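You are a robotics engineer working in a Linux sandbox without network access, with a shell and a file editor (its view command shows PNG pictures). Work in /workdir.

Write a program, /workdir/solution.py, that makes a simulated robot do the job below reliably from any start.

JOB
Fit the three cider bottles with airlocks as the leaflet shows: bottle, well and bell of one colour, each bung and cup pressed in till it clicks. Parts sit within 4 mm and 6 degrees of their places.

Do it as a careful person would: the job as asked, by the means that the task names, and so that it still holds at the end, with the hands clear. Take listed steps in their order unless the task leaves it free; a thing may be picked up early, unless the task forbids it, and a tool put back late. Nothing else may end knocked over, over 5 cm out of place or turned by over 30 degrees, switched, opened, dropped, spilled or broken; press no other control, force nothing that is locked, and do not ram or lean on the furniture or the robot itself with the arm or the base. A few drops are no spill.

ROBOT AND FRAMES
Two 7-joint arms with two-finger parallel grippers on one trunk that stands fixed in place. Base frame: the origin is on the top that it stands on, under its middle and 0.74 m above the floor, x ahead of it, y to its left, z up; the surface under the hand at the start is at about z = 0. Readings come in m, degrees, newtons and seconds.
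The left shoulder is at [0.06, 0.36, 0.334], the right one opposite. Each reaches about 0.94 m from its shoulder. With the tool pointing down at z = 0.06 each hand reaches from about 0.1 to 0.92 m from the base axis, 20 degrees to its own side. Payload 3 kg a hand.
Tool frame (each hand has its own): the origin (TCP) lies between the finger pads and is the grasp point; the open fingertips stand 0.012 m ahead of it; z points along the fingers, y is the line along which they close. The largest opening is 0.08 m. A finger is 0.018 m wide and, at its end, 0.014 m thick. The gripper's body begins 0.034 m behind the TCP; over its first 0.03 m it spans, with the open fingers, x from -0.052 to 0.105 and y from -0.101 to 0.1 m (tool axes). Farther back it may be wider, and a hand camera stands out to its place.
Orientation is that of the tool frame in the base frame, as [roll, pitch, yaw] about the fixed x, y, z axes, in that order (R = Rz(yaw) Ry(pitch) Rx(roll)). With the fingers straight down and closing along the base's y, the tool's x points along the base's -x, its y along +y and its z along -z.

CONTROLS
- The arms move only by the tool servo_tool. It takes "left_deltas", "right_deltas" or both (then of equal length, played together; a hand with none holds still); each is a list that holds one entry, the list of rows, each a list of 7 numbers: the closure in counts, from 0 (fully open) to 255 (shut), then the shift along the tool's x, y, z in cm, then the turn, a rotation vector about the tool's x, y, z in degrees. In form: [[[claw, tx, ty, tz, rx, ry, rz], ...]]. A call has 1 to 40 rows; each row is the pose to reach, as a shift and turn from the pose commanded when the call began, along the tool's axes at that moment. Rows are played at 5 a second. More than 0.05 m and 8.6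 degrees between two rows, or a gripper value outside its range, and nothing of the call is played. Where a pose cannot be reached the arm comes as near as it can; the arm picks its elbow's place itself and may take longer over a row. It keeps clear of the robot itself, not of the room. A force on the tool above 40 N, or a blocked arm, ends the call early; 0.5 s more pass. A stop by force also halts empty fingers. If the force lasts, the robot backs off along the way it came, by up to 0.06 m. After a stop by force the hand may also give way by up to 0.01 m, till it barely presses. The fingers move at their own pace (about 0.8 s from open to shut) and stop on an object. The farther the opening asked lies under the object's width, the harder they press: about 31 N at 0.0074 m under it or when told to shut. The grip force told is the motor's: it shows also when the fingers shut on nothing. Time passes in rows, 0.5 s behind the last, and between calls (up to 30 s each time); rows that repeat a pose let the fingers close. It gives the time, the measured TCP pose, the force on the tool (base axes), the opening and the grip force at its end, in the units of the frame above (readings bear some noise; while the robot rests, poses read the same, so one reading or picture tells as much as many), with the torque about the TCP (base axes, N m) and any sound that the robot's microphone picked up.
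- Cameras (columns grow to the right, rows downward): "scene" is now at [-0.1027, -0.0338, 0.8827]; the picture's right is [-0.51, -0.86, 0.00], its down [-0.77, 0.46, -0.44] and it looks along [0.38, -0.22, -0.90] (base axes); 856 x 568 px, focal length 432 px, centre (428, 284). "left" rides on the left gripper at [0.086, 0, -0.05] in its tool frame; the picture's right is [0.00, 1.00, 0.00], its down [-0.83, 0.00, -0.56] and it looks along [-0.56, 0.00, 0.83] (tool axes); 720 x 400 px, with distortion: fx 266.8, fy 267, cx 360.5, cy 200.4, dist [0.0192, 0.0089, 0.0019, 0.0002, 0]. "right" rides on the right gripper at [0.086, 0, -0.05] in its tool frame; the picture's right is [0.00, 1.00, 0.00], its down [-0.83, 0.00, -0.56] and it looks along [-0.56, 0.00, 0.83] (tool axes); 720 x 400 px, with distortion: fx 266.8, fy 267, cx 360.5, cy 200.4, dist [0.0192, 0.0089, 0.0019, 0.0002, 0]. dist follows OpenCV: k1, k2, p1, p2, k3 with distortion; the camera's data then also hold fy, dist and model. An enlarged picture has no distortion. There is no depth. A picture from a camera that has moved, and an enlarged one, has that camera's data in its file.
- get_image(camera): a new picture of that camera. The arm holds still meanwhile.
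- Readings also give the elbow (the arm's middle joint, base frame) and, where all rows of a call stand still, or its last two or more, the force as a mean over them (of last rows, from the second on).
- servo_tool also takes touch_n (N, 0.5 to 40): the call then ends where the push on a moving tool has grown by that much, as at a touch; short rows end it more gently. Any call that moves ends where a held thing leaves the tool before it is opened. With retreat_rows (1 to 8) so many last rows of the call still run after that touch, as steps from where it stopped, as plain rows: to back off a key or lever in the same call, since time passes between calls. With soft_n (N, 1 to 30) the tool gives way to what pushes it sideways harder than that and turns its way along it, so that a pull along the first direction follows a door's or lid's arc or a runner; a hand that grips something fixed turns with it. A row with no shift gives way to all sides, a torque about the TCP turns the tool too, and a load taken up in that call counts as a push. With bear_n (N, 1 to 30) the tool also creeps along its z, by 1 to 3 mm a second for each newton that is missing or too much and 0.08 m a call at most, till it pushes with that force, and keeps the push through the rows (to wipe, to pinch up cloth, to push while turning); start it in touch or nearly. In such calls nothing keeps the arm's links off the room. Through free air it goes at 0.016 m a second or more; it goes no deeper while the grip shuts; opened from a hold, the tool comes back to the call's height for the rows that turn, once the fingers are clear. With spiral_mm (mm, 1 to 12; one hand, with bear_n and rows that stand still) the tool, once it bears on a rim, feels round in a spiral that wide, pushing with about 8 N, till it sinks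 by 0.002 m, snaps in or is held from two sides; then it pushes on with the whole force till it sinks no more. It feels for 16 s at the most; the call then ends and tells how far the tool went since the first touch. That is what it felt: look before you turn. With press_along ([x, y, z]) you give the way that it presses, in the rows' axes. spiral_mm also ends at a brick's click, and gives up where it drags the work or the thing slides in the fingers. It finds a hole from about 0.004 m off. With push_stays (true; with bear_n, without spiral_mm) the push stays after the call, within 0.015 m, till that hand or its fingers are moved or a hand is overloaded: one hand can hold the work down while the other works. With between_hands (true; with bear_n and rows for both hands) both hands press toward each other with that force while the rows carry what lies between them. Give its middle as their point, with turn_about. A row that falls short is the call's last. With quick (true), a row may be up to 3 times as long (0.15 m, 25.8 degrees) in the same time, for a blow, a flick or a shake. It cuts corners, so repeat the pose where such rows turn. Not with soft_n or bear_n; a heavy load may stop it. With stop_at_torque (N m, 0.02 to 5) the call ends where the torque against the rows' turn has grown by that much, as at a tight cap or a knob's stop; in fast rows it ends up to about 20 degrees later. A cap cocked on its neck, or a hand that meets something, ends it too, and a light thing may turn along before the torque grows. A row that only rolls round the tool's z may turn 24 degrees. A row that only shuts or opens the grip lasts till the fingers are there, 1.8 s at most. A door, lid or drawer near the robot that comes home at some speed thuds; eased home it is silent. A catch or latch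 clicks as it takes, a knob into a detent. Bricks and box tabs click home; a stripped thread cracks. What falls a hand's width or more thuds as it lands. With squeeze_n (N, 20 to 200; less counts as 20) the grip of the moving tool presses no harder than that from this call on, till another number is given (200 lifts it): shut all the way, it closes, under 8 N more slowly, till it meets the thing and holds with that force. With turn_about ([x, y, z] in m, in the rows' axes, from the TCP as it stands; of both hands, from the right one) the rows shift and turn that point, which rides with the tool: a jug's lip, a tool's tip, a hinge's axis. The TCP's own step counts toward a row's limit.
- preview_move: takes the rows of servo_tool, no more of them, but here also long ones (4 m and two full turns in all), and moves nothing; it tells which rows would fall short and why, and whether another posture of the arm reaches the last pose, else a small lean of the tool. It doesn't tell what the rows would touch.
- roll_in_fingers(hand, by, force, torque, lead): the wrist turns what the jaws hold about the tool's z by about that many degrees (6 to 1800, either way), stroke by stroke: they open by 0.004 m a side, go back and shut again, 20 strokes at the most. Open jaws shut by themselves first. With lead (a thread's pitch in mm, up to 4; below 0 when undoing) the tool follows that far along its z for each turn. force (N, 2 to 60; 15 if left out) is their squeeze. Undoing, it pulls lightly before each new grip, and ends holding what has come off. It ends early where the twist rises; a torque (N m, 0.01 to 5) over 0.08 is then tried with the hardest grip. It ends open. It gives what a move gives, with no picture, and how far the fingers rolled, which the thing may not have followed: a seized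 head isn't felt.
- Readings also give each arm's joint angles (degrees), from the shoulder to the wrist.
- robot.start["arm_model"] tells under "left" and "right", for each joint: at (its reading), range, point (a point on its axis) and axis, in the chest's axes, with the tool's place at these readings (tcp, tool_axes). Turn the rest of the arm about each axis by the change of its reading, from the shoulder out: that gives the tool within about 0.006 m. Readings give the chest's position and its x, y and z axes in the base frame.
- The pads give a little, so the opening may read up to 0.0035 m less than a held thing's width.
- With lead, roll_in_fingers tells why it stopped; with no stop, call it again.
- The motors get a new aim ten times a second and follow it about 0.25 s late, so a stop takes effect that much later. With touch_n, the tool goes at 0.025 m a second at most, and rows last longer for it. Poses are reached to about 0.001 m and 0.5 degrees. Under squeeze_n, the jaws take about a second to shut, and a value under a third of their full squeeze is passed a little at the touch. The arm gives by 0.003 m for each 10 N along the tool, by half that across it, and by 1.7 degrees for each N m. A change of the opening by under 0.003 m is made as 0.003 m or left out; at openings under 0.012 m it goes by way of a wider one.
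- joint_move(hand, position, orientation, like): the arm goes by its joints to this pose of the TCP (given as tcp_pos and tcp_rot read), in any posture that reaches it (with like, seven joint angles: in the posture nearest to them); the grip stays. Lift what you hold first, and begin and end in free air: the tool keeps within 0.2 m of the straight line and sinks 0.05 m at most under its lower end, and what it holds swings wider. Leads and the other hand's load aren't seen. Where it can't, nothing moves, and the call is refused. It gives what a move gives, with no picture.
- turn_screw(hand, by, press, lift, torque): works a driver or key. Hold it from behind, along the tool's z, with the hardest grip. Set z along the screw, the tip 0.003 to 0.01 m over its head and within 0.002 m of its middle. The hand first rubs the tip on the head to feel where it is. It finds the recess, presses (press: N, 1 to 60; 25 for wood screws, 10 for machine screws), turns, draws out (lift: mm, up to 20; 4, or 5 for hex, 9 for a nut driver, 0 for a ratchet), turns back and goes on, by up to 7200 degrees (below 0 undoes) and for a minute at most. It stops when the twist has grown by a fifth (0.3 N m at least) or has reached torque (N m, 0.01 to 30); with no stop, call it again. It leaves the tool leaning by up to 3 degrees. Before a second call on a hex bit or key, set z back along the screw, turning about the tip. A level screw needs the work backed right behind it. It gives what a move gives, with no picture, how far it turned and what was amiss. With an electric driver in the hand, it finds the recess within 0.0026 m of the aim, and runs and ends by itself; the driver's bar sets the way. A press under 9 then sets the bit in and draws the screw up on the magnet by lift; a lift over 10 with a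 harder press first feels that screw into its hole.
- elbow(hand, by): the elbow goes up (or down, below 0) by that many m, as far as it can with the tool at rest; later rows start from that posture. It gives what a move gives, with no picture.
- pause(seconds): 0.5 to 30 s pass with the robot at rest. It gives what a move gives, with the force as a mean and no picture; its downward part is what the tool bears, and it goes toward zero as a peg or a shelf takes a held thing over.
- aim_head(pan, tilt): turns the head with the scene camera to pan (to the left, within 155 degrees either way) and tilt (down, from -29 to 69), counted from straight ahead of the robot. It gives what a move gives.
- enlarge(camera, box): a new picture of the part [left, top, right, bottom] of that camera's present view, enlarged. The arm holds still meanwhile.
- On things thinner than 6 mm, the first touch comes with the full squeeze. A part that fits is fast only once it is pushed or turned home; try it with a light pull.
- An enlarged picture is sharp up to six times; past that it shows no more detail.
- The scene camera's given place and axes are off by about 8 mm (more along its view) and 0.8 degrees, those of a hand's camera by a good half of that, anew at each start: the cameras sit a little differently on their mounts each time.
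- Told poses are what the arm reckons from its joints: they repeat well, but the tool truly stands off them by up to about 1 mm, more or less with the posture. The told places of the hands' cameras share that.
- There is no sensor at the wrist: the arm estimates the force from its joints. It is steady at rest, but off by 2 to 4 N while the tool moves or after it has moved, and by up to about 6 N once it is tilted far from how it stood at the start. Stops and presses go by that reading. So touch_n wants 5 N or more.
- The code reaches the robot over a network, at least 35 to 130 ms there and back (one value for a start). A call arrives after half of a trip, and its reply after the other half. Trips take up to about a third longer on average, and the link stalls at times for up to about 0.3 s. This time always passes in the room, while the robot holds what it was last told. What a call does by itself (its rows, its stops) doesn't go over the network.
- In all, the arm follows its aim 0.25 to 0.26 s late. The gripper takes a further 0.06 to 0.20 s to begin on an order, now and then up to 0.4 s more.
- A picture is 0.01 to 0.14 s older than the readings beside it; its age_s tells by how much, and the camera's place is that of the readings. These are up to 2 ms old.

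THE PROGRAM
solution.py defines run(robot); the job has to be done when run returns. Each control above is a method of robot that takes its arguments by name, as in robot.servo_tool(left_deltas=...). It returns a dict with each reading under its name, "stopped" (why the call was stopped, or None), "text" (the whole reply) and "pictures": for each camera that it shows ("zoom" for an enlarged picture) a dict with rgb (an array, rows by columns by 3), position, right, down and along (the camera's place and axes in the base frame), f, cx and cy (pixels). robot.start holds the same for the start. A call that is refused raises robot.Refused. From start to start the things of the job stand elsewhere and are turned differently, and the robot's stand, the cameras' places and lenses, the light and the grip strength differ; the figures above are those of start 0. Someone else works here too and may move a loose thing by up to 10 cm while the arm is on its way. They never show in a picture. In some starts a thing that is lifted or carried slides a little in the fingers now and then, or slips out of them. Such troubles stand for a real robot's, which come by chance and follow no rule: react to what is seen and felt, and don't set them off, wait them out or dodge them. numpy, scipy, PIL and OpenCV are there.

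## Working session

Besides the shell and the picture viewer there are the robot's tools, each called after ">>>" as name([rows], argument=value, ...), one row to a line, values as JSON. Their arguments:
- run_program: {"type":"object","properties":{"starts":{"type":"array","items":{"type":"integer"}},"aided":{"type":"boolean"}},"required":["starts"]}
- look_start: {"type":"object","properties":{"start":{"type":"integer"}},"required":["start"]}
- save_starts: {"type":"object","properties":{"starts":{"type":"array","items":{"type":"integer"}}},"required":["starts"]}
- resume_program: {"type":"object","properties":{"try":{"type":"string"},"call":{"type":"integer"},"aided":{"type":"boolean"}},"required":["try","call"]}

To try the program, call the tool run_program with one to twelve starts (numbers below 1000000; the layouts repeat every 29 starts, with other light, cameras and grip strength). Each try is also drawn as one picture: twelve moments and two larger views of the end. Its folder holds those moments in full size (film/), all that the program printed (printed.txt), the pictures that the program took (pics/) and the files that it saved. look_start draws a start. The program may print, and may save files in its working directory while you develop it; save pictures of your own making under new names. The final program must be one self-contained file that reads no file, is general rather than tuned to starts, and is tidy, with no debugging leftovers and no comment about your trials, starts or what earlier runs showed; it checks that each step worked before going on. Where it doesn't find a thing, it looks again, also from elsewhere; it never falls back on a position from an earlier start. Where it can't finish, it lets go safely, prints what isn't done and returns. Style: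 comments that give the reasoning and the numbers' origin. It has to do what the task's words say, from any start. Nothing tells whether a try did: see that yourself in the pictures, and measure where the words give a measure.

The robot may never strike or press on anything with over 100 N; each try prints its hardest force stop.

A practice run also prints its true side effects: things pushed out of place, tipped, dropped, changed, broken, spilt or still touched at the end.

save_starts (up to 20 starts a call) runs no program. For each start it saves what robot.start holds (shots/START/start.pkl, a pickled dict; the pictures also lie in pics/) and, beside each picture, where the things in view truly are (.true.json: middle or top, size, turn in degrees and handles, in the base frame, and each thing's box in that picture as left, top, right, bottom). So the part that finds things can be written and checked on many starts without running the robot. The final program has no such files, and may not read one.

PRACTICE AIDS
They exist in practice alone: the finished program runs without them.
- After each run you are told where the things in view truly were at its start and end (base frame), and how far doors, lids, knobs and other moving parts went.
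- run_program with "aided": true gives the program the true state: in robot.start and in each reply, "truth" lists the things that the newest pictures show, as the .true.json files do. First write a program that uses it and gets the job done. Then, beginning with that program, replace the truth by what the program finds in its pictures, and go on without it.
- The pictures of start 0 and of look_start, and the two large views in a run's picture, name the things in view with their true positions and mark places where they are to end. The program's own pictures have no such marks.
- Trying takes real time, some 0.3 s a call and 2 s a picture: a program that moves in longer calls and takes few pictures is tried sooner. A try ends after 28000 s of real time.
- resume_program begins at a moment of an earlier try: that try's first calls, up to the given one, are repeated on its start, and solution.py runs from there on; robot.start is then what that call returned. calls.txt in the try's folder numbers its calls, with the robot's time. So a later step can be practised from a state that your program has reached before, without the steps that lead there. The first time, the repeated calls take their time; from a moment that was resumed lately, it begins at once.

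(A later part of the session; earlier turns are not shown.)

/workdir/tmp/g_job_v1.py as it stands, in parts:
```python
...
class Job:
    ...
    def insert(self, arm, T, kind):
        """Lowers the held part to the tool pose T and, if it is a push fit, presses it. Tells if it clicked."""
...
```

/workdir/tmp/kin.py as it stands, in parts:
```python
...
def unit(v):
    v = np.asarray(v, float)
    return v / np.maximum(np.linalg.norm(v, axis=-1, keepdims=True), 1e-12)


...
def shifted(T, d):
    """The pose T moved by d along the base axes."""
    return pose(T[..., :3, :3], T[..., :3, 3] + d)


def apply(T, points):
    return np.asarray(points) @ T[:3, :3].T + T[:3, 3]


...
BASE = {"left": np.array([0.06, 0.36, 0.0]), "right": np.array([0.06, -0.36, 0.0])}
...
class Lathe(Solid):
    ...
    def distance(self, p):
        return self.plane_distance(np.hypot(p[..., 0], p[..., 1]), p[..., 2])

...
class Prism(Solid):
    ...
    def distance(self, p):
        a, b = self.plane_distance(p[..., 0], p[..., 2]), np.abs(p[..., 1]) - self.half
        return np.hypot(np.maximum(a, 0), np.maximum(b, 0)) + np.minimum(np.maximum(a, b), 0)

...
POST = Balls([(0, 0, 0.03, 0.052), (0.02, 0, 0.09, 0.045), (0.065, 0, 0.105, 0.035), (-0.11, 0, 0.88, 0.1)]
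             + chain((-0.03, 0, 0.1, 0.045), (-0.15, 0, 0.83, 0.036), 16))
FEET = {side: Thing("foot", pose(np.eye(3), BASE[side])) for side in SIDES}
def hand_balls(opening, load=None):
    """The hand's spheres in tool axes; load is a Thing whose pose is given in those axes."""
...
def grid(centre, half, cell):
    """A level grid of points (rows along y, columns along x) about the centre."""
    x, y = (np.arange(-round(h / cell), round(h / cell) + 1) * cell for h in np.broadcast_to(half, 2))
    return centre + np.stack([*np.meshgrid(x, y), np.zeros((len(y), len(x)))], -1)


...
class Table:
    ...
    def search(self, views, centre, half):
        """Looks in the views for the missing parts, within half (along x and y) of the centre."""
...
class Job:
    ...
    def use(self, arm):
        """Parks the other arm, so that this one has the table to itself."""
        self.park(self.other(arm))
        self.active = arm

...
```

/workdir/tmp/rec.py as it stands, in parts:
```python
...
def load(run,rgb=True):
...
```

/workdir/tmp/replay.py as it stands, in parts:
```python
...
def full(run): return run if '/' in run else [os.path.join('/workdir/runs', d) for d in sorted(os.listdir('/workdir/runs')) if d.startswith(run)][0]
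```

```bash
cd /workdir; export OMP_NUM_THREADS=1 OPENBLAS_NUM_THREADS=1; cat > tmp/t28.py <<'E'
import sys; sys.path.insert(0,'tmp')
from kin import *
import json
np.set_printoptions(precision=3,suppress=True,linewidth=170)
R=[json.loads(l) for l in open('runs/022_start146/probe.jsonl')]
B=[];OK=[]
for r in R:
    T=np.array(r['T']); c=BASE.get(r['base'],np.zeros(3)); o=unit((T[:3,3]-c)*[1,1,0])
    m=re.search(r"row 3 \(row 3: the arm would meet the (robot's body|other arm); short by ([\d.]+) m and ([\d.]+) deg",r['text'])
    if m and 'short: row 3' in r['text']: B.append((r,shifted(T,float(m[2])*o),c,m[1],float(m[3]),float(m[2])))
    elif 'every row' in r['text']: OK.append((r,T,c))
print(len(B),len(OK))
if __name__=='__main__':
  for r,T,c,what,deg,sh in B:
    hand=hand_balls(r['w']); p=apply(T,hand[:,:3]); body=FEET.get(r['base'],POST)
    d=body.distance(p)-hand[:,3]; k=d.argmin()
    print(r['side'][0],r['base'][0],what[:5],r['w'],'short %.3f deg %.1f gap %.3f ball %d'%(sh,deg,d[k],k),p[k]-c,'r',hand[k,3],'tcp',T[:3,3]-c)
  for b in ('right','post'):
    print(b,np.sort([r['gap'] for r,T,c in OK if r['base']==b]))
E
python tmp/t28.py
```

```text
123 146
l r robot 0.08 short 0.010 deg 0.0 gap 0.042 ball 55 [0.032 0.112 0.094] r 0.003 tcp [0.068 0.091 0.106]
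l r robot 0.08 short 0.020 deg 0.0 gap 0.030 ball 13 [0.044 0.131 0.16 ] r 0.029 tcp [0.016 0.178 0.065]
l r robot 0.08 short 0.012 deg 0.0 gap 0.028 ball 14 [0.14  0.088 0.168] r 0.048 tcp [0.145 0.047 0.04 ]
l r robot 0.08 short 0.039 deg 0.0 gap 0.041 ball 0 [0.019 0.149 0.104] r 0.02 tcp [0.027 0.215 0.03 ]
l r other 0.08 short 0.060 deg 0.0 gap 0.040 ball 14 [0.16  0.083 0.197] r 0.048 tcp [0.158 0.077 0.062]
l r robot 0.08 short 0.006 deg 0.0 gap 0.025 ball 20 [0.096 0.076 0.126] r 0.026 tcp [0.148 0.08  0.026]
l r other 0.08 short 0.008 deg 0.0 gap 0.028 ball 13 [0.113 0.07  0.219] r 0.029 tcp [0.17  0.021 0.139]
l r robot 0.08 short 0.019 deg 0.0 gap 0.031 ball 9 [0.09  0.107 0.234] r 0.029 tcp [0.062 0.146 0.135]
l r robot 0.08 short 0.039 deg 0.0 gap 0.025 ball 9 [0.122 0.057 0.118] r 0.029 tcp [0.175 0.093 0.029]
l r other 0.08 short 0.024 deg 0.0 gap 0.038 ball 38 [0.125 0.108 0.031] r 0.003 tcp [0.178 0.106 0.026]
l r robot 0.08 short 0.015 deg 0.0 gap 0.024 ball 20 [0.119 0.033 0.116] r 0.026 tcp [0.163 0.098 0.036]
l r robot 0.08 short 0.046 deg 0.0 gap 0.034 ball 43 [0.082 0.082 0.069] r 0.003 tcp [0.074 0.126 0.065]
l r robot 0.08 short 0.033 deg 0.0 gap 0.040 ball 43 [0.078 0.087 0.08 ] r 0.003 tcp [0.079 0.126 0.058]
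l r other 0.08 short 0.030 deg 0.0 gap 0.027 ball 9 [ 0.133 -0.045  0.11 ] r 0.029 tcp [0.174 0.007 0.022]
l r robot 0.08 short 0.011 deg 0.0 gap 0.027 ball 20 [0.081 0.091 0.147] r 0.026 tcp [0.093 0.118 0.038]
l r robot 0.08 short 0.027 deg 0.0 gap 0.027 ball 9 [0.133 0.025 0.131] r 0.029 tcp [0.184 0.064 0.042]
l r other 0.08 short 0.019 deg 0.0 gap 0.024 ball 20 [ 0.118 -0.04   0.115] r 0.026 tcp [0.173 0.014 0.033]
l r robot 0.08 short 0.030 deg 0.0 gap 0.028 ball 58 [0.08  0.108 0.046] r 0.003 tcp [0.126 0.134 0.049]
l r other 0.08 short 0.040 deg 0.0 gap 0.032 ball 16 [ 0.118 -0.001  0.083] r 0.011 tcp [0.149 0.016 0.025]
l r robot 0.08 short 0.015 deg 0.0 gap 0.018 ball 23 [0.041 0.11  0.033] r 0.003 tcp [0.075 0.085 0.046]
l r robot 0.08 short 0.011 deg 0.0 gap 0.021 ball 20 [0.117 0.04  0.096] r 0.026 tcp [ 0.185 -0.003  0.018]
l r robot 0.08 short 0.023 deg 0.0 gap 0.033 ball 14 [0.085 0.15  0.169] r 0.048 tcp [0.068 0.137 0.036]
l r robot 0.08 short 0.004 deg 0.0 gap 0.022 ball 58 [0.102 0.01  0.021] r 0.003 tcp [0.109 0.062 0.03 ]
l r other 0.08 short 0.060 deg 0.0 gap 0.040 ball 20 [0.157 0.011 0.107] r 0.026 tcp [0.204 0.086 0.038]
l r other 0.08 short 0.050 deg 0.0 gap 0.052 ball 9 [0.145 0.092 0.167] r 0.029 tcp [0.193 0.035 0.086]
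l r robot 0.08 short 0.035 deg 0.0 gap 0.021 ball 55 [0.091 0.083 0.036] r 0.003 tcp [0.099 0.127 0.037]
l r robot 0.08 short 0.010 deg 0.0 gap 0.029 ball 9 [0.129 0.041 0.141] r 0.029 tcp [0.189 0.005 0.057]
l r robot 0.08 short 0.009 deg 0.0 gap 0.030 ball 9 [-0.024  0.143  0.111] r 0.029 tcp [0.046 0.144 0.027]
l r robot 0.08 short 0.021 deg 0.0 gap 0.027 ball 20 [0.12  0.021 0.179] r 0.026 tcp [0.076 0.096 0.107]
l r other 0.08 short 0.050 deg 0.0 gap 0.037 ball 14 [0.122 0.128 0.262] r 0.048 tcp [0.095 0.105 0.131]
l r robot 0.08 short 0.040 deg 0.0 gap 0.036 ball 0 [0.124 0.042 0.192] r 0.02 tcp [0.129 0.08  0.099]
l r robot 0.08 short 0.013 deg 0.0 gap 0.024 ball 0 [0.076 0.1   0.079] r 0.02 tcp [0.096 0.181 0.025]
l r robot 0.08 short 0.010 deg 0.0 gap 0.034 ball 0 [0.057 0.112 0.144] r 0.02 tcp [0.054 0.157 0.055]
l r other 0.08 short 0.010 deg 0.0 gap 0.029 ball 20 [0.07  0.106 0.253] r 0.026 tcp [0.098 0.089 0.145]
l r robot 0.08 short 0.044 deg 0.0 gap 0.040 ball 0 [0.085 0.111 0.181] r 0.02 tcp [0.12  0.091 0.09 ]
l r robot 0.08 short 0.024 deg 0.0 gap 0.024 ball 9 [0.053 0.108 0.247] r 0.029 tcp [0.075 0.133 0.143]
l r other 0.08 short 0.028 deg 0.0 gap 0.019 ball 46 [0.096 0.099 0.024] r 0.003 tcp [0.147 0.091 0.033]
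l r other 0.08 short 0.070 deg 0.0 gap 0.056 ball 14 [0.198 0.031 0.223] r 0.048 tcp [0.197 0.03  0.088]
l r robot 0.08 short 0.010 deg 0.0 gap 0.031 ball 13 [0.05  0.131 0.184] r 0.029 tcp [0.025 0.168 0.084]
l r robot 0.08 short 0.044 deg 0.0 gap 0.038 ball 41 [0.025 0.127 0.097] r 0.011 tcp [-0.023  0.148  0.11 ]
l r robot 0.08 short 0.043 deg 0.0 gap 0.024 ball 20 [0.075 0.102 0.115] r 0.026 tcp [0.131 0.027 0.053]
l r other 0.08 short 0.020 deg 0.0 gap 0.018 ball 20 [0.09  0.049 0.265] r 0.026 tcp [0.136 0.076 0.166]
l r robot 0.08 short 0.026 deg 0.0 gap 0.020 ball 20 [0.1   0.071 0.094] r 0.026 tcp [0.171 0.12  0.022]
l r robot 0.08 short 0.049 deg 0.0 gap 0.032 ball 9 [0.057 0.13  0.165] r 0.029 tcp [0.148 0.081 0.127]
l r robot 0.035 short 0.006 deg 0.0 gap -0.003 ball 0 [0.065 0.106 0.031] r 0.02 tcp [0.161 0.077 0.03 ]
l r other 0.035 short 0.009 deg 0.0 gap 0.029 ball 9 [ 0.135 -0.034  0.134] r 0.029 tcp [ 0.177 -0.005  0.037]
l r robot 0.035 short 0.013 deg 0.0 gap 0.025 ball 38 [0.102 0.022 0.031] r 0.003 tcp [ 0.123 -0.002  0.034]
l r robot 0.035 short 0.011 deg 0.0 gap 0.008 ball 20 [0.026 0.088 0.187] r 0.026 tcp [0.104 0.058 0.112]
l r robot 0.035 short 0.046 deg 0.0 gap 0.028 ball 9 [0.132 0.007 0.158] r 0.029 tcp [0.192 0.025 0.068]
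l r robot 0.035 short 0.028 deg 0.0 gap 0.031 ball 9 [0.055 0.128 0.178] r 0.029 tcp [0.036 0.192 0.091]
l r other 0.035 short 0.046 deg 0.0 gap 0.050 ball 20 [ 0.171 -0.024  0.089] r 0.026 tcp [0.222 0.051 0.021]
l r robot 0.035 short 0.004 deg 0.0 gap 0.036 ball 20 [0.144 0.014 0.269] r 0.026 tcp [0.128 0.018 0.158]
l r robot 0.035 short 0.024 deg 0.0 gap 0.015 ball 58 [0.089 0.096 0.029] r 0.003 tcp [0.119 0.087 0.035]
l r robot 0.035 short 0.027 deg 0.0 gap 0.028 ball 20 [0.09  0.085 0.16 ] r 0.026 tcp [0.108 0.064 0.051]
l r other 0.035 short 0.064 deg 0.0 gap 0.047 ball 14 [0.135 0.133 0.214] r 0.048 tcp [0.136 0.13  0.079]
l r robot 0.035 short 0.032 deg 0.0 gap 0.017 ball 43 [0.079 0.109 0.031] r 0.003 tcp [0.101 0.102 0.031]
l r robot 0.035 short 0.008 deg 0.0 gap 0.046 ball 46 [0.101 0.04  0.141] r 0.003 tcp [0.121 0.016 0.145]
l r other 0.035 short 0.019 deg 0.0 gap 0.023 ball 14 [0.146 0.063 0.151] r 0.048 tcp [0.127 0.096 0.022]
l r other 0.035 short 0.031 deg 0.0 gap 0.028 ball 9 [0.115 0.065 0.235] r 0.029 tcp [0.112 0.132 0.149]
l r robot 0.035 short 0.007 deg 0.0 gap 0.014 ball 29 [0.072 0.11  0.026] r 0.003 tcp [0.089 0.097 0.031]
l r robot 0.035 short 0.046 deg 0.0 gap 0.039 ball 13 [0.148 0.041 0.236] r 0.029 tcp [0.11  0.037 0.133]
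l r robot 0.035 short 0.018 deg 0.0 gap 0.030 ball 0 [0.103 0.074 0.113] r 0.02 tcp [0.115 0.145 0.043]
l r robot 0.035 short 0.015 deg 0.0 gap 0.009 ball 26 [0.078 0.107 0.017] r 0.003 tcp [0.062 0.133 0.022]
l r other 0.035 short 0.040 deg 0.0 gap 0.033 ball 9 [0.069 0.125 0.258] r 0.029 tcp [0.091 0.184 0.168]
l r robot 0.035 short 0.005 deg 0.0 gap 0.005 ball 46 [0.077 0.101 0.024] r 0.003 tcp [0.105 0.096 0.037]
l r robot 0.035 short 0.021 deg 0.0 gap 0.025 ball 43 [0.074 0.091 0.046] r 0.003 tcp [0.059 0.108 0.053]
l r robot 0.035 short 0.012 deg 0.0 gap 0.013 ball 43 [0.076 0.103 0.032] r 0.003 tcp [0.093 0.093 0.045]
l r robot 0.035 short 0.009 deg 0.0 gap 0.029 ball 0 [0.118 0.029 0.114] r 0.02 tcp [0.158 0.08  0.037]
l r robot 0.035 short 0.019 deg 0.0 gap 0.026 ball 20 [0.108 0.024 0.261] r 0.026 tcp [0.129 0.036 0.151]
l r robot 0.035 short 0.022 deg 0.0 gap 0.041 ball 16 [0.108 0.02  0.19 ] r 0.011 tcp [0.12  0.022 0.123]
l r robot 0.035 short 0.005 deg 0.0 gap 0.025 ball 20 [0.039 0.114 0.127] r 0.026 tcp [0.079 0.136 0.025]
l r robot 0.035 short 0.044 deg 0.0 gap 0.032 ball 58 [0.058 0.107 0.061] r 0.003 tcp [0.076 0.092 0.083]
l r robot 0.035 short 0.034 deg 0.0 gap 0.037 ball 46 [0.02  0.103 0.159] r 0.003 tcp [0.051 0.1   0.165]
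l r robot 0.035 short 0.015 deg 0.0 gap 0.006 ball 43 [0.08  0.096 0.025] r 0.003 tcp [0.062 0.107 0.034]
l r robot 0.035 short 0.015 deg 0.0 gap 0.016 ball 23 [0.087 0.105 0.029] r 0.003 tcp [0.081 0.127 0.031]
l r other 0.035 short 0.024 deg 0.0 gap 0.018 ball 0 [ 0.095 -0.     0.191] r 0.02 tcp [0.138 0.058 0.121]
l r robot 0.035 short 0.006 deg 0.0 gap 0.023 ball 43 [0.094 0.113 0.015] r 0.003 tcp [0.106 0.097 0.027]
l r robot 0.035 short 0.036 deg 0.0 gap 0.027 ball 13 [0.09  0.104 0.126] r 0.029 tcp [0.095 0.162 0.033]
l r robot 0.035 short 0.040 deg 0.0 gap 0.022 ball 23 [0.071 0.106 0.04 ] r 0.003 tcp [0.091 0.11  0.049]
l r robot 0.035 short 0.060 deg 0.0 gap 0.074 ball 0 [0.057 0.18  0.242] r 0.02 tcp [0.027 0.191 0.147]
l r robot 0.035 short 0.021 deg 0.0 gap 0.023 ball 43 [0.096 0.11  0.014] r 0.003 tcp [0.116 0.099 0.021]
l r robot 0.035 short 0.024 deg 0.0 gap 0.031 ball 9 [0.138 0.029 0.175] r 0.029 tcp [0.164 0.048 0.07 ]
l r robot 0.035 short 0.016 deg 0.0 gap 0.020 ball 20 [0.063 0.106 0.095] r 0.026 tcp [0.152 0.097 0.026]
r r robot 0.08 short 0.031 deg 0.0 gap 0.020 ball 9 [0.106 0.075 0.1  ] r 0.029 tcp [0.185 0.093 0.027]
r r robot 0.08 short 0.034 deg 0.0 gap 0.041 ball 8 [0.128 0.061 0.19 ] r 0.02 tcp [0.141 0.043 0.093]
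r r robot 0.08 short 0.078 deg 0.0 gap 0.078 ball 16 [ 0.051 -0.177  0.127] r 0.011 tcp [ 0.046 -0.2    0.063]
r r robot 0.08 short 0.018 deg 0.0 gap 0.024 ball 20 [ 0.109 -0.048  0.128] r 0.026 tcp [ 0.141 -0.096  0.031]
r r robot 0.08 short 0.030 deg 0.0 gap 0.032 ball 26 [ 0.048 -0.086  0.111] r 0.003 tcp [ 0.096 -0.091  0.09 ]
r r robot 0.08 short 0.028 deg 0.0 gap 0.022 ball 20 [0.117 0.044 0.101] r 0.026 tcp [ 0.183 -0.015  0.032]
r r robot 0.08 short 0.007 deg 0.0 gap 0.040 ball 23 [0.119 0.116 0.035] r 0.003 tcp [0.109 0.099 0.075]
r r robot 0.08 short 0.045 deg 0.0 gap 0.043 ball 26 [0.125 0.097 0.047] r 0.003 tcp [0.121 0.071 0.094]
r r robot 0.08 short 0.037 deg 0.0 gap 0.027 ball 0 [0.113 0.056 0.096] r 0.02 tcp [0.185 0.033 0.03 ]
r r robot 0.08 short 0.034 deg 0.0 gap 0.011 ball 58 [ 0.073 -0.099  0.031] r 0.003 tcp [ 0.083 -0.151  0.028]
r r robot 0.08 short 0.036 deg 0.0 gap 0.009 ball 43 [ 0.081 -0.096  0.028] r 0.003 tcp [ 0.125 -0.106  0.027]
r r robot 0.08 short 0.011 deg 0.0 gap 0.036 ball 58 [0.022 0.107 0.134] r 0.003 tcp [0.027 0.144 0.096]
r r robot 0.08 short 0.019 deg 0.0 gap 0.005 ball 46 [-0.058 -0.074  0.148] r 0.003 tcp [-0.018 -0.104  0.167]
r r robot 0.08 short 0.023 deg 0.0 gap 0.018 ball 8 [0.085 0.097 0.069] r 0.02 tcp [0.129 0.178 0.03 ]
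r r robot 0.08 short 0.017 deg 0.0 gap 0.013 ball 35 [ 0.091 -0.034  0.021] r 0.003 tcp [ 0.098 -0.077  0.02 ]
r r robot 0.08 short 0.036 deg 0.0 gap 0.035 ball 38 [0.028 0.092 0.166] r 0.003 tcp [0.074 0.102 0.143]
r r robot 0.08 short 0.031 deg 0.0 gap 0.030 ball 23 [ 0.12  -0.052  0.011] r 0.003 tcp [ 0.122 -0.012  0.03 ]
r r robot 0.08 short 0.030 deg 0.0 gap 0.042 ball 0 [0.142 0.012 0.185] r 0.02 tcp [ 0.134 -0.052  0.109]
r r robot 0.08 short 0.008 deg 0.0 gap 0.029 ball 8 [0.12  0.028 0.11 ] r 0.02 tcp [0.177 0.057 0.033]
r r robot 0.08 short 0.029 deg 0.0 gap 0.030 ball 20 [ 0.106 -0.084  0.132] r 0.026 tcp [ 0.139 -0.044  0.032]
r r robot 0.08 short 0.039 deg 0.0 gap 0.023 ball 8 [0.089 0.092 0.075] r 0.02 tcp [0.174 0.089 0.022]
r r robot 0.08 short 0.005 deg 0.0 gap 0.028 ball 26 [ 0.053 -0.084  0.074] r 0.003 tcp [ 0.096 -0.11   0.058]
r r robot 0.08 short 0.029 deg 0.0 gap 0.030 ball 20 [0.033 0.135 0.123] r 0.026 tcp [0.011 0.193 0.029]
r r robot 0.035 short 0.039 deg 0.0 gap 0.029 ball 0 [ 0.104 -0.055  0.123] r 0.02 tcp [ 0.122 -0.095  0.033]
r r robot 0.035 short 0.028 deg 0.0 gap 0.016 ball 52 [ 0.091 -0.068  0.028] r 0.003 tcp [ 0.12  -0.065  0.036]
r r robot 0.035 short 0.016 deg 0.0 gap 0.034 ball 43 [0.073 0.109 0.064] r 0.003 tcp [0.086 0.127 0.057]
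r r robot 0.035 short 0.005 deg 0.0 gap 0.026 ball 0 [0.123 0.03  0.089] r 0.02 tcp [ 0.176 -0.031  0.029]
r r robot 0.035 short 0.039 deg 0.0 gap 0.033 ball 9 [ 0.131 -0.058  0.179] r 0.029 tcp [ 0.055 -0.124  0.135]
r r robot 0.035 short 0.010 deg 0.0 gap 0.028 ball 8 [ 0.117 -0.031  0.113] r 0.02 tcp [ 0.174 -0.043  0.031]
r r robot 0.035 short 0.023 deg 0.0 gap 0.025 ball 20 [0.022 0.123 0.127] r 0.026 tcp [0.08  0.147 0.034]
r r robot 0.035 short 0.039 deg 0.0 gap 0.027 ball 20 [0.09  0.086 0.139] r 0.026 tcp [0.092 0.16  0.055]
r r robot 0.035 short 0.039 deg 0.0 gap 0.033 ball 0 [0.096 0.068 0.171] r 0.02 tcp [0.074 0.141 0.106]
r r robot 0.035 short 0.026 deg 0.0 gap 0.028 ball 13 [ 0.107 -0.079  0.182] r 0.029 tcp [ 0.027 -0.123  0.121]
r r robot 0.035 short 0.009 deg 0.0 gap 0.038 ball 0 [0.135 0.015 0.165] r 0.02 tcp [ 0.13  -0.006  0.067]
r r robot 0.035 short 0.069 deg 0.0 gap 0.041 ball 43 [ 0.117 -0.114  0.041] r 0.003 tcp [ 0.114 -0.137  0.036]
r r robot 0.035 short 0.004 deg 0.0 gap 0.027 ball 8 [ 0.121 -0.095  0.059] r 0.02 tcp [0.126 0.005 0.07 ]
r r robot 0.035 short 0.041 deg 0.0 gap 0.027 ball 8 [ 0.121 -0.015  0.105] r 0.02 tcp [0.181 0.008 0.028]
r r robot 0.035 short 0.025 deg 0.0 gap 0.032 ball 0 [0.071 0.104 0.129] r 0.02 tcp [0.079 0.148 0.04 ]
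r r robot 0.035 short 0.030 deg 0.0 gap 0.038 ball 20 [ 0.147 -0.009  0.202] r 0.026 tcp [0.115 0.037 0.104]
r r robot 0.035 short 0.005 deg 0.0 gap 0.027 ball 20 [ 0.091 -0.079  0.179] r 0.026 tcp [ 0.093 -0.066  0.068]
right [-0.004  0.006  0.006  0.009  0.01   0.011  0.011  0.013  0.014  0.015  0.015  0.017  0.018  0.018  0.019  0.019  0.02   0.02   0.021  0.021  0.022  0.022  0.022  0.023
  0.023  0.023  0.024  0.024  0.024  0.024  0.024  0.024  0.024  0.024  0.024  0.025  0.025  0.025  0.025  0.025  0.025  0.026  0.026  0.026  0.026  0.026  0.026  0.026
  0.027  0.027  0.027  0.027  0.027  0.027  0.027  0.028  0.028  0.028  0.029  0.029  0.029  0.029  0.029  0.029  0.029  0.03   0.03   0.03   0.03   0.03   0.03   0.03
  0.031  0.031  0.031  0.031  0.032  0.032  0.032  0.032  0.032  0.032  0.033  0.033  0.033  0.034  0.034  0.034  0.034  0.034  0.034  0.035  0.035  0.036  0.036  0.036
  0.036  0.037  0.037  0.037  0.037  0.037  0.038  0.038  0.038  0.038  0.038  0.039  0.039  0.039  0.039  0.039  0.039  0.039  0.039  0.04   0.04 ]
post [-0.004 -0.003 -0.002  0.003  0.003  0.004  0.004  0.004  0.005  0.006  0.006  0.008  0.01   0.012  0.013  0.013  0.015  0.015  0.019  0.02   0.02   0.023  0.023  0.024
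  0.027  0.031  0.033  0.034  0.038]
```

```bash
cd /workdir; export OMP_NUM_THREADS=1 OPENBLAS_NUM_THREADS=1; cat > tmp/t29.py <<'E'
from t28 import *
from scipy.optimize import minimize
good=[];bad=[]
def pts(r,T,c):
    h=hand_balls(r['w']); return np.c_[apply(T,h[:,:3])-c,h[:,3]]
for r,T,c,what,deg,sh in B:
    if r['base']!='right': continue
    o=unit((T[:3,3]-c)*[1,1,0]); good.append(pts(r,T,c)); bad.append(pts(r,shifted(T,-min(sh,0.01)*o),c))
good+=[pts(r,T,c) for r,T,c in OK if r['base']=='right']
good=np.array(good);bad=np.array(bad)
Z=[0,.03,.07,.12,.17,.27]
grp=np.r_[[0]*9,[1]*5,[2],[3],[4]*4,[5],[6]*2,[7]*40]
def gap(P,x):
    rr=np.hypot(np.maximum(P[...,0],0)*1,P[...,1]); rr=np.where(P[...,2]>.14,np.hypot(P[...,0],P[...,1]),rr)
    a=np.abs(np.arctan2(P[...,1],np.maximum(P[...,0],0)))
    R=np.interp(P[...,2],Z,x[:6])+np.sin(a)**2*np.interp(P[...,2],[0,.14,.27],[x[6],x[7],x[7]])
    return (rr-R-P[...,3]-np.r_[x[8:15],0][grp]).min(-1)
def loss(x):
    g=np.minimum(gap(good,x),0)/.002; b=np.maximum(gap(bad,x),0)/.002
    return np.log1p(g**2).sum()+np.log1p(b**2).sum()+.05*((x[8:]/.003)**2).sum()
x=np.r_[.097,.095,.09,.085,.085,.085,.015,0,np.zeros(7)]
for i in range(3): x=minimize(loss,x,method='Powell').x
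print(x,loss(x)); print(np.sort(gap(good,x))[:15],np.sort(gap(bad,x))[::-1][:25])
E
python tmp/t29.py; ls shots | head -40; python - <<'E'
import json,glob
f=sorted(glob.glob('/workdir/shots/1/pics/*.true.json'))+sorted(glob.glob('/workdir/shots/1/*.true.json'))
print(f); d=json.load(open(f[0])); print(json.dumps(d)[:1500])
E
```

```text
123 146
[-4.09   0.102  0.098  0.103  0.097 -0.037 -0.004 -0.004 -0.     0.001 -0.    -0.     0.004 -0.01  -0.   ] 118.89594613023979
[-0.01  -0.008 -0.008 -0.007 -0.006 -0.004 -0.004 -0.003 -0.002 -0.002 -0.002 -0.002 -0.001 -0.001 -0.001] [0.067 0.062 0.061 0.048 0.043 0.039 0.035 0.032 0.031 0.03  0.03  0.023 0.022 0.014 0.009 0.008 0.007 0.004 0.003 0.003 0.003 0.003 0.002 0.001 0.001]
0
1
10
11
12
13
14
15
16
17
18
19
2
20
21
22
23
24
25
26
27
28
3
4
5
6
7
8
9
['/workdir/shots/1/pics/000_left.true.json', '/workdir/shots/1/pics/000_right.true.json', '/workdir/shots/1/pics/000_scene.true.json']
{"time_s": 0.0, "things": [{"name": "green cider bottle", "centre": [0.253, 0.358, 0.084], "size": [0.058, 0.058, 0.168], "yaw": -2.0, "tilt": 0, "foot_top_z": [0.0, 0.168]}, {"name": "green airlock bell", "centre": [0.403, -0.113, 0.028], "size": [0.041, 0.041, 0.056], "yaw": 174.0, "tilt": 0, "foot_top_z": [0.0, 0.056]}, {"name": "yellow cider bottle", "centre": [0.401, 0.441, 0.084], "size": [0.058, 0.058, 0.168], "yaw": -63.0, "tilt": 0, "foot_top_z": [0.0, 0.168]}, {"name": "yellow airlock bell", "centre": [0.265, -0.06, 0.044], "size": [0.041, 0.041, 0.056], "yaw": 130.0, "tilt": 0, "foot_top_z": [0.016, 0.072]}, {"name": "red cider bottle", "centre": [0.138, 0.183, 0.084], "size": [0.058, 0.058, 0.168], "yaw": 158.0, "tilt": 0, "foot_top_z": [0.0, 0.168]}, {"name": "red airlock bell", "centre": [0.177, -0.172, 0.028], "size": [0.041, 0.041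, 0.056], "yaw": 123.0, "tilt": 0, "foot_top_z": [0.0, 0.056]}, {"name": "rubber bung", "centre": [0.38, -0.429, 0.016], "size": [0.031, 0.031, 0.032], "yaw": 34.0, "tilt": 0, "foot_top_z": [0.0, 0.032]}, {"name": "airlock cup", "centre": [0.407, 0.157, 0.019], "size": [0.038, 0.038, 0.077], "yaw": -153.0, "tilt": 90, "foot_top_z": [-0.008, 0.046]}, {"name": "rubber bung", "centre": [0.34, 0.01, 0.016], "size": [0.031, 0.031, 0.032], "yaw": -51.0, "tilt": 3, "foot_top_z": [-0.001, 0.033]}, {"name": "airlock cup", "centre": [0.145, -0.087, 0.019], "size": [0.038, 0.038, 0.077], "yaw": 111.0, "tilt": 90, "foot_top_z": [0.0, 0.038]}, {"n
```

```bash
cd /workdir; export OMP_NUM_THREADS=1 OPENBLAS_NUM_THREADS=1; cat > tmp/t30.py <<'E'
from t28 import *
import matplotlib; matplotlib.use('Agg'); import matplotlib.pyplot as plt
good=[];bad=[]
def pts(r,T,c):
    h=hand_balls(r['w']); return np.c_[apply(T,h[:,:3])-c,h[:,3]]
for r,T,c,what,deg,sh in B:
    if r['base']!='right': continue
    o=unit((T[:3,3]-c)*[1,1,0]); good.append(pts(r,T,c)); bad.append(pts(r,shifted(T,-min(sh,0.01)*o),c))
good+=[pts(r,T,c) for r,T,c in OK if r['base']=='right']
good=np.array(good);bad=np.array(bad)
fig,ax=plt.subplots(2,3,figsize=(16,11))
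def near(P):
    rr=np.hypot(P[...,0],P[...,1])-P[...,3]; k=rr.argmin(1); i=np.arange(len(P)); p=P[i,k]; return rr[i,k],p[:,2],np.degrees(np.arctan2(p[:,1],p[:,0])),k
for P,col in((good,'g'),(bad,'r')):
    r,z,a,k=near(P)
    for j,m in enumerate((abs(a)<35,(abs(a)>=35)&(abs(a)<65),abs(a)>=65)):
        for mk,mm in(('o',k>20),('x',k<=20)): ax[0,j].plot(r[m&mm],z[m&mm],col+mk); ax[0,j].set_xlim(.06,.16); ax[0,j].set_ylim(0,.3); ax[0,j].grid(True)
G=good.reshape(-1,4); rr=np.hypot(G[:,0],G[:,1]); S=G[:,:2]*((rr-G[:,3])/rr)[:,None]
for j,(z0,z1) in enumerate(((0,.045),(.045,.14),(.14,.3))):
    m=(G[:,2]>z0)&(G[:,2]<z1); ax[1,j].plot(S[m,0],abs(S[m,1]),'g.',ms=3); ax[1,j].set_xlim(-.06,.15); ax[1,j].set_ylim(0,.15); ax[1,j].set_aspect(1); ax[1,j].grid(True)
    r,z,a,k=near(bad); m=(z>z0)&(z<z1); ax[1,j].plot(r[m]*np.cos(np.radians(a[m])),abs(r[m]*np.sin(np.radians(a[m]))),'rx')
plt.tight_layout(); plt.savefig('tmp/guard.png',dpi=80)
E
python tmp/t30.py 2>&1 | tail -3
```

```text
    import matplotlib; matplotlib.use('Agg'); import matplotlib.pyplot as plt
    ^^^^^^^^^^^^^^^^^
ModuleNotFoundError: No module named 'matplotlib'
```

```bash
cd /workdir; export OMP_NUM_THREADS=1 OPENBLAS_NUM_THREADS=1; cat > tmp/t30.py <<'E'
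from t28 import *
good=[];bad=[]
def pts(r,T,c):
    h=hand_balls(r['w']); return np.c_[apply(T,h[:,:3])-c,h[:,3]]
for r,T,c,what,deg,sh in B:
    if r['base']!='right': continue
    o=unit((T[:3,3]-c)*[1,1,0]); good.append(pts(r,T,c)); bad.append(pts(r,shifted(T,-min(sh,0.01)*o),c))
good+=[pts(r,T,c) for r,T,c in OK if r['base']=='right']
good=np.array(good);bad=np.array(bad)
im=np.full((900,1350,3),255,np.uint8)
def plot(i,j,x,y,xr,yr,col,sz=3,mk='o'):
    X=lambda x:int(j*450+20+(x-xr[0])/(xr[1]-xr[0])*410); Y=lambda y:int(i*450+430-(y-yr[0])/(yr[1]-yr[0])*410)
    for v in np.arange(np.ceil(xr[0]*50),xr[1]*50+.1)/50: cv2.line(im,(X(v),Y(yr[0])),(X(v),Y(yr[1])),(220,220,220)); cv2.putText(im,'%d'%round(v*1000),(X(v)-10,Y(yr[0])+14),0,.35,(0,0,0))
    for v in np.arange(np.ceil(yr[0]*50),yr[1]*50+.1)/50: cv2.line(im,(X(xr[0]),Y(v)),(X(xr[1]),Y(v)),(220,220,220)); cv2.putText(im,'%d'%round(v*1000),(X(xr[0])-20,Y(v)),0,.35,(0,0,0))
    for a,b in zip(x,y):
        if xr[0]<a<xr[1] and yr[0]<b<yr[1]:
            if mk=='o': cv2.circle(im,(X(a),Y(b)),sz,col,-1)
            else: cv2.drawMarker(im,(X(a),Y(b)),col,cv2.MARKER_TILTED_CROSS,8)
def near(P):
    rr=np.hypot(P[...,0],P[...,1])-P[...,3]; k=rr.argmin(1); i=np.arange(len(P)); p=P[i,k]; return rr[i,k],p[:,2],np.degrees(np.arctan2(p[:,1],p[:,0])),k
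for P,col in((good,(0,150,0)),(bad,(0,0,255))):
    r,z,a,k=near(P)
    for j,m in enumerate((abs(a)<35,(abs(a)>=35)&(abs(a)<65),abs(a)>=65)):
        for mk,mm in(('o',k>20),('x',k<=20)): plot(0,j,r[m&mm],z[m&mm],(.06,.16),(0,.3),col,mk=mk)
G=good.reshape(-1,4); rr=np.hypot(G[:,0],G[:,1]); S=G[:,:2]*((rr-G[:,3])/rr)[:,None]
for j,(z0,z1) in enumerate(((0,.045),(.045,.14),(.14,.3))):
    m=(G[:,2]>z0)&(G[:,2]<z1); plot(1,j,S[m,0],abs(S[m,1]),(-.04,.14),(0,.18),(0,150,0),1)
    r,z,a,k=near(bad); m=(z>z0)&(z<z1); plot(1,j,r[m]*np.cos(np.radians(a[m])),abs(r[m]*np.sin(np.radians(a[m]))),(-.04,.14),(0,.18),(0,0,255),mk='x')
cv2.imwrite('tmp/guard.png',im)
E
python tmp/t30.py 2>&1 | tail -3
```

```text
123 146
```

View /workdir/tmp/guard.png

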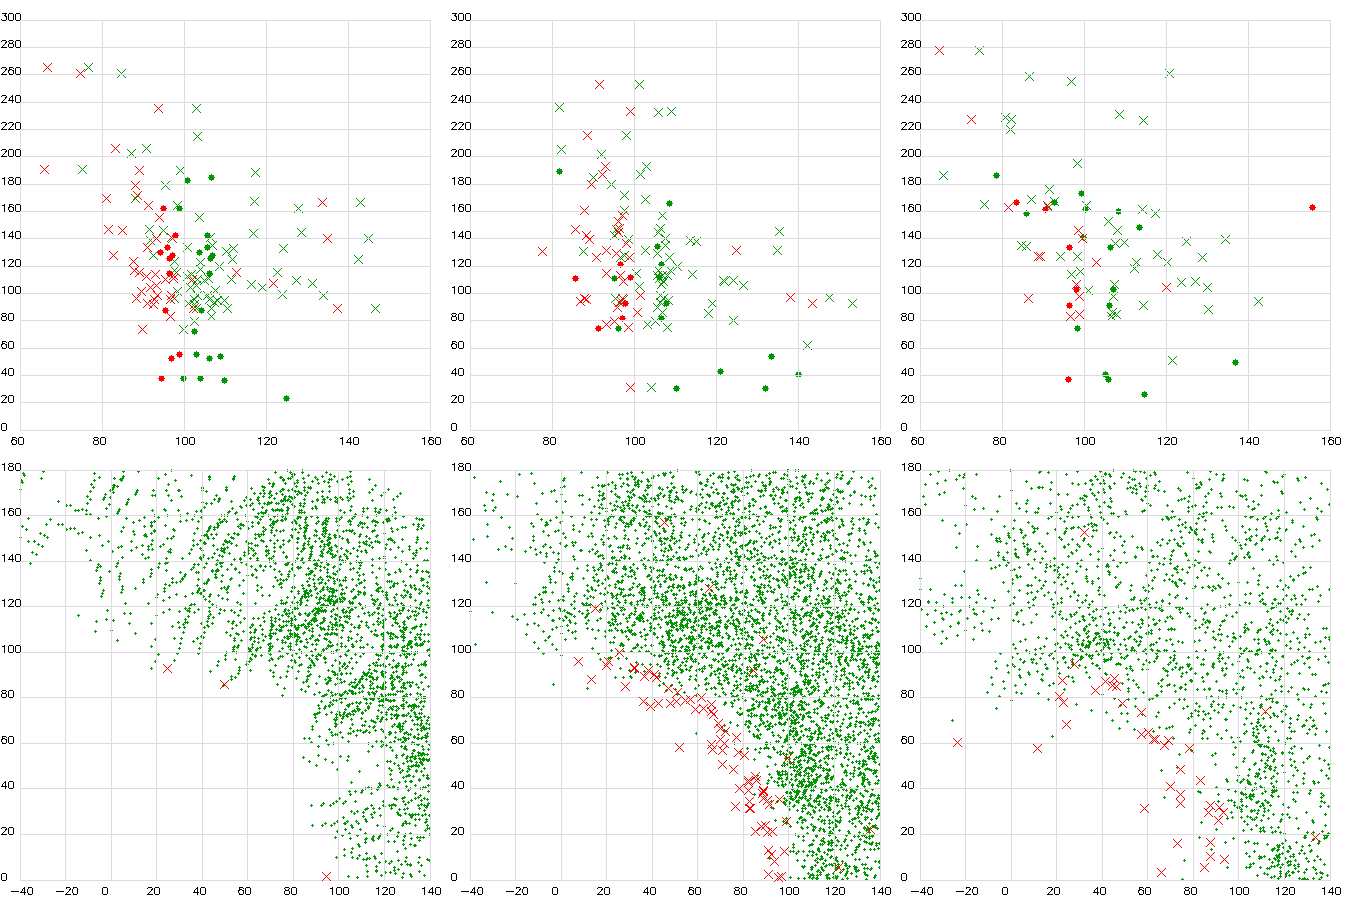

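```bash
cd /workdir; export OMP_NUM_THREADS=1 OPENBLAS_NUM_THREADS=1
cat > tmp/t31.py <<'E'
import json,glob,numpy as np,collections
np.set_printoptions(precision=3,suppress=True,linewidth=170)
allp=[]
for s in range(29):
    th={}
    for f in glob.glob(f'shots/{s}/pics/*.true.json'):
        for t in json.load(open(f))['things']: th[(t['name'],tuple(t.get('centre',t.get('middle'))))]=t
    rack=[t for t in th.values() if 'rack' in t['name']]
    out=[]
    for (n,c),t in th.items():
        k=[w for w in('bottle','bung','cup','bell') if w in n.split()]
        if not k: continue
        c=np.array(c); d=min(np.hypot(c[0]-.06,c[1]-y) for y in(.36,-.36))
        allp.append((k[0],*c,t['tilt'],d))
        if d<.16: out.append(f"{k[0]} d={d:.3f} {c} tilt {t['tilt']}")
        if rack and k[0]!='bottle':
            rc=np.array(rack[0]['centre']); 
            if abs(c[0]-rc[0])<.065 and abs(c[1]-rc[1])<.17: out.append(f"RACK {k[0]} {c-rc*[1,1,0]} tilt {t['tilt']}")
    print(s,len([1 for n,c in th if any(w in n.split() for w in('bottle','bung','cup','bell'))]),out)
for k in('bottle','bung','cup','bell'):
    A=np.array([p[1:] for p in allp if p[0]==k]); print(k,len(A),A.min(0),A.max(0),sorted(collections.Counter((A[:,3]/10).round()*10).items()))
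E
python tmp/t31.py; cat tmp/t21.py
```

```text
0 10 ['bell d=0.158 [ 0.203 -0.292  0.028] tilt 0']
1 12 ['bung d=0.116 [ 0.174 -0.336  0.016] tilt 0', 'cup d=0.139 [ 0.163 -0.267  0.019] tilt 90']
2 11 []
3 12 []
4 12 ['bung d=0.137 [ 0.195 -0.338  0.014] tilt 80']
5 10 []
6 11 ['bottle d=0.143 [0.085 0.219 0.084] tilt 0', 'bell d=0.137 [ 0.166 -0.273  0.028] tilt 0']
7 11 ['bell d=0.142 [ 0.169 -0.269  0.028] tilt 0']
8 11 ['cup d=0.148 [ 0.178 -0.27   0.019] tilt 90']
9 12 []
10 11 ['bung d=0.126 [ 0.141 -0.263  0.016] tilt 0']
11 12 ['bung d=0.124 [ 0.184 -0.354  0.014] tilt 64']
12 11 []
13 11 ['bell d=0.128 [ 0.166 -0.288  0.028] tilt 0']
14 10 []
15 12 []
16 12 []
17 12 ['bung d=0.158 [0.172 0.249 0.016] tilt 0']
18 12 ['bung d=0.141 [ 0.173 -0.276  0.016] tilt 0']
19 12 []
20 12 []
21 12 ['bung d=0.144 [ 0.156 -0.252  0.016] tilt 0']
22 12 []
23 11 ['cup d=0.155 [ 0.21  -0.322  0.019] tilt 90']
24 11 []
25 12 []
26 12 ['bung d=0.153 [ 0.203 -0.307  0.016] tilt 0']
27 11 []
28 12 []
bottle 85 [ 0.033 -0.18   0.084  0.     0.143] [0.486 0.682 0.084 0.    0.498] [(np.float64(0.0), 85)]
bung 84 [ 0.141 -0.679  0.013  0.     0.116] [  0.515   0.261   0.032 180.      0.517] [(np.float64(0.0), 70), (np.float64(30.0), 1), (np.float64(60.0), 4), (np.float64(80.0), 1), (np.float64(90.0), 3), (np.float64(180.0), 5)]
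cup 82 [ 0.122 -0.773  0.019 63.     0.139] [ 0.53   0.176  0.035 91.     0.626] [(np.float64(60.0), 5), (np.float64(90.0), 77)]
bell 81 [ 0.13  -0.668  0.018  0.     0.128] [  0.564   0.177   0.044 180.      0.611] [(np.float64(0.0), 73), (np.float64(80.0), 5), (np.float64(130.0), 2), (np.float64(180.0), 1)]
import sys,time,pickle; sys.path.insert(0,'/workdir/tmp')
import kin as K, numpy as np, rec
def slant(h): return round(np.degrees(np.arctan2(h.T[0,2],-h.T[2,2])))
def height(h): return round(1000*K.apply(np.linalg.inv(h.T),K.PAD*K.UP)[2])
class J(K.Job):
    def __init__(s,t): s.table=t; s.failed={x:[] for x in K.SIDES}; s.passed=[]; s.line=''; s.active=type('A',(),{'side':'right'})
    def transfer(s,m,colour=None):
        t=s.table; t.loose.remove(m.part); p=m.part.moved(m.place.T@m.place.hold.T); s.active.side=m.side
        s.line+=f" {m.part.kind[:3]}{'' if colour else '>ASIDE(t%d>%d)'%(K.angle_between(m.part.axis,K.UP),K.angle_between(p.axis,K.UP))}:{m.side[0]}{m.cost:.1f}({slant(m.pick.hold)},{height(m.pick.hold)})"
        if colour: t.seated[p.kind,colour]=p
        else: t.loose.append(p)
for run in rec.RUNS[int(sys.argv[1]):int(sys.argv[2])]:
    P=[K.Thing(*a) for a in pickle.load(open(f'/workdir/tmp/things_{run}.pkl','rb'))]
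    t=K.Table(P[0],('red','yellow','green'),P[1],P[2]); t.loose=P[3:]; t0=time.time(); j=J(t); n=0
    try:
        for kind in K.ORDER:
            while any(p.kind==kind for p in t.loose) and n<22: j.transfer(*j.next_move(kind)); n+=1
            for c in K.COLOURS: t.seated.setdefault((kind,c),K.Thing(kind,t.seat(kind,c)[0]))
    except K.Trouble as e: j.line+=f' !!{e} '+str([(np.round(p.centre,3).tolist(),round(K.angle_between(p.axis,K.UP))) for p in t.loose if p.kind==kind])
    print(run[-3:],'%.0fs'%(time.time()-t0),j.line,flush=True)
```

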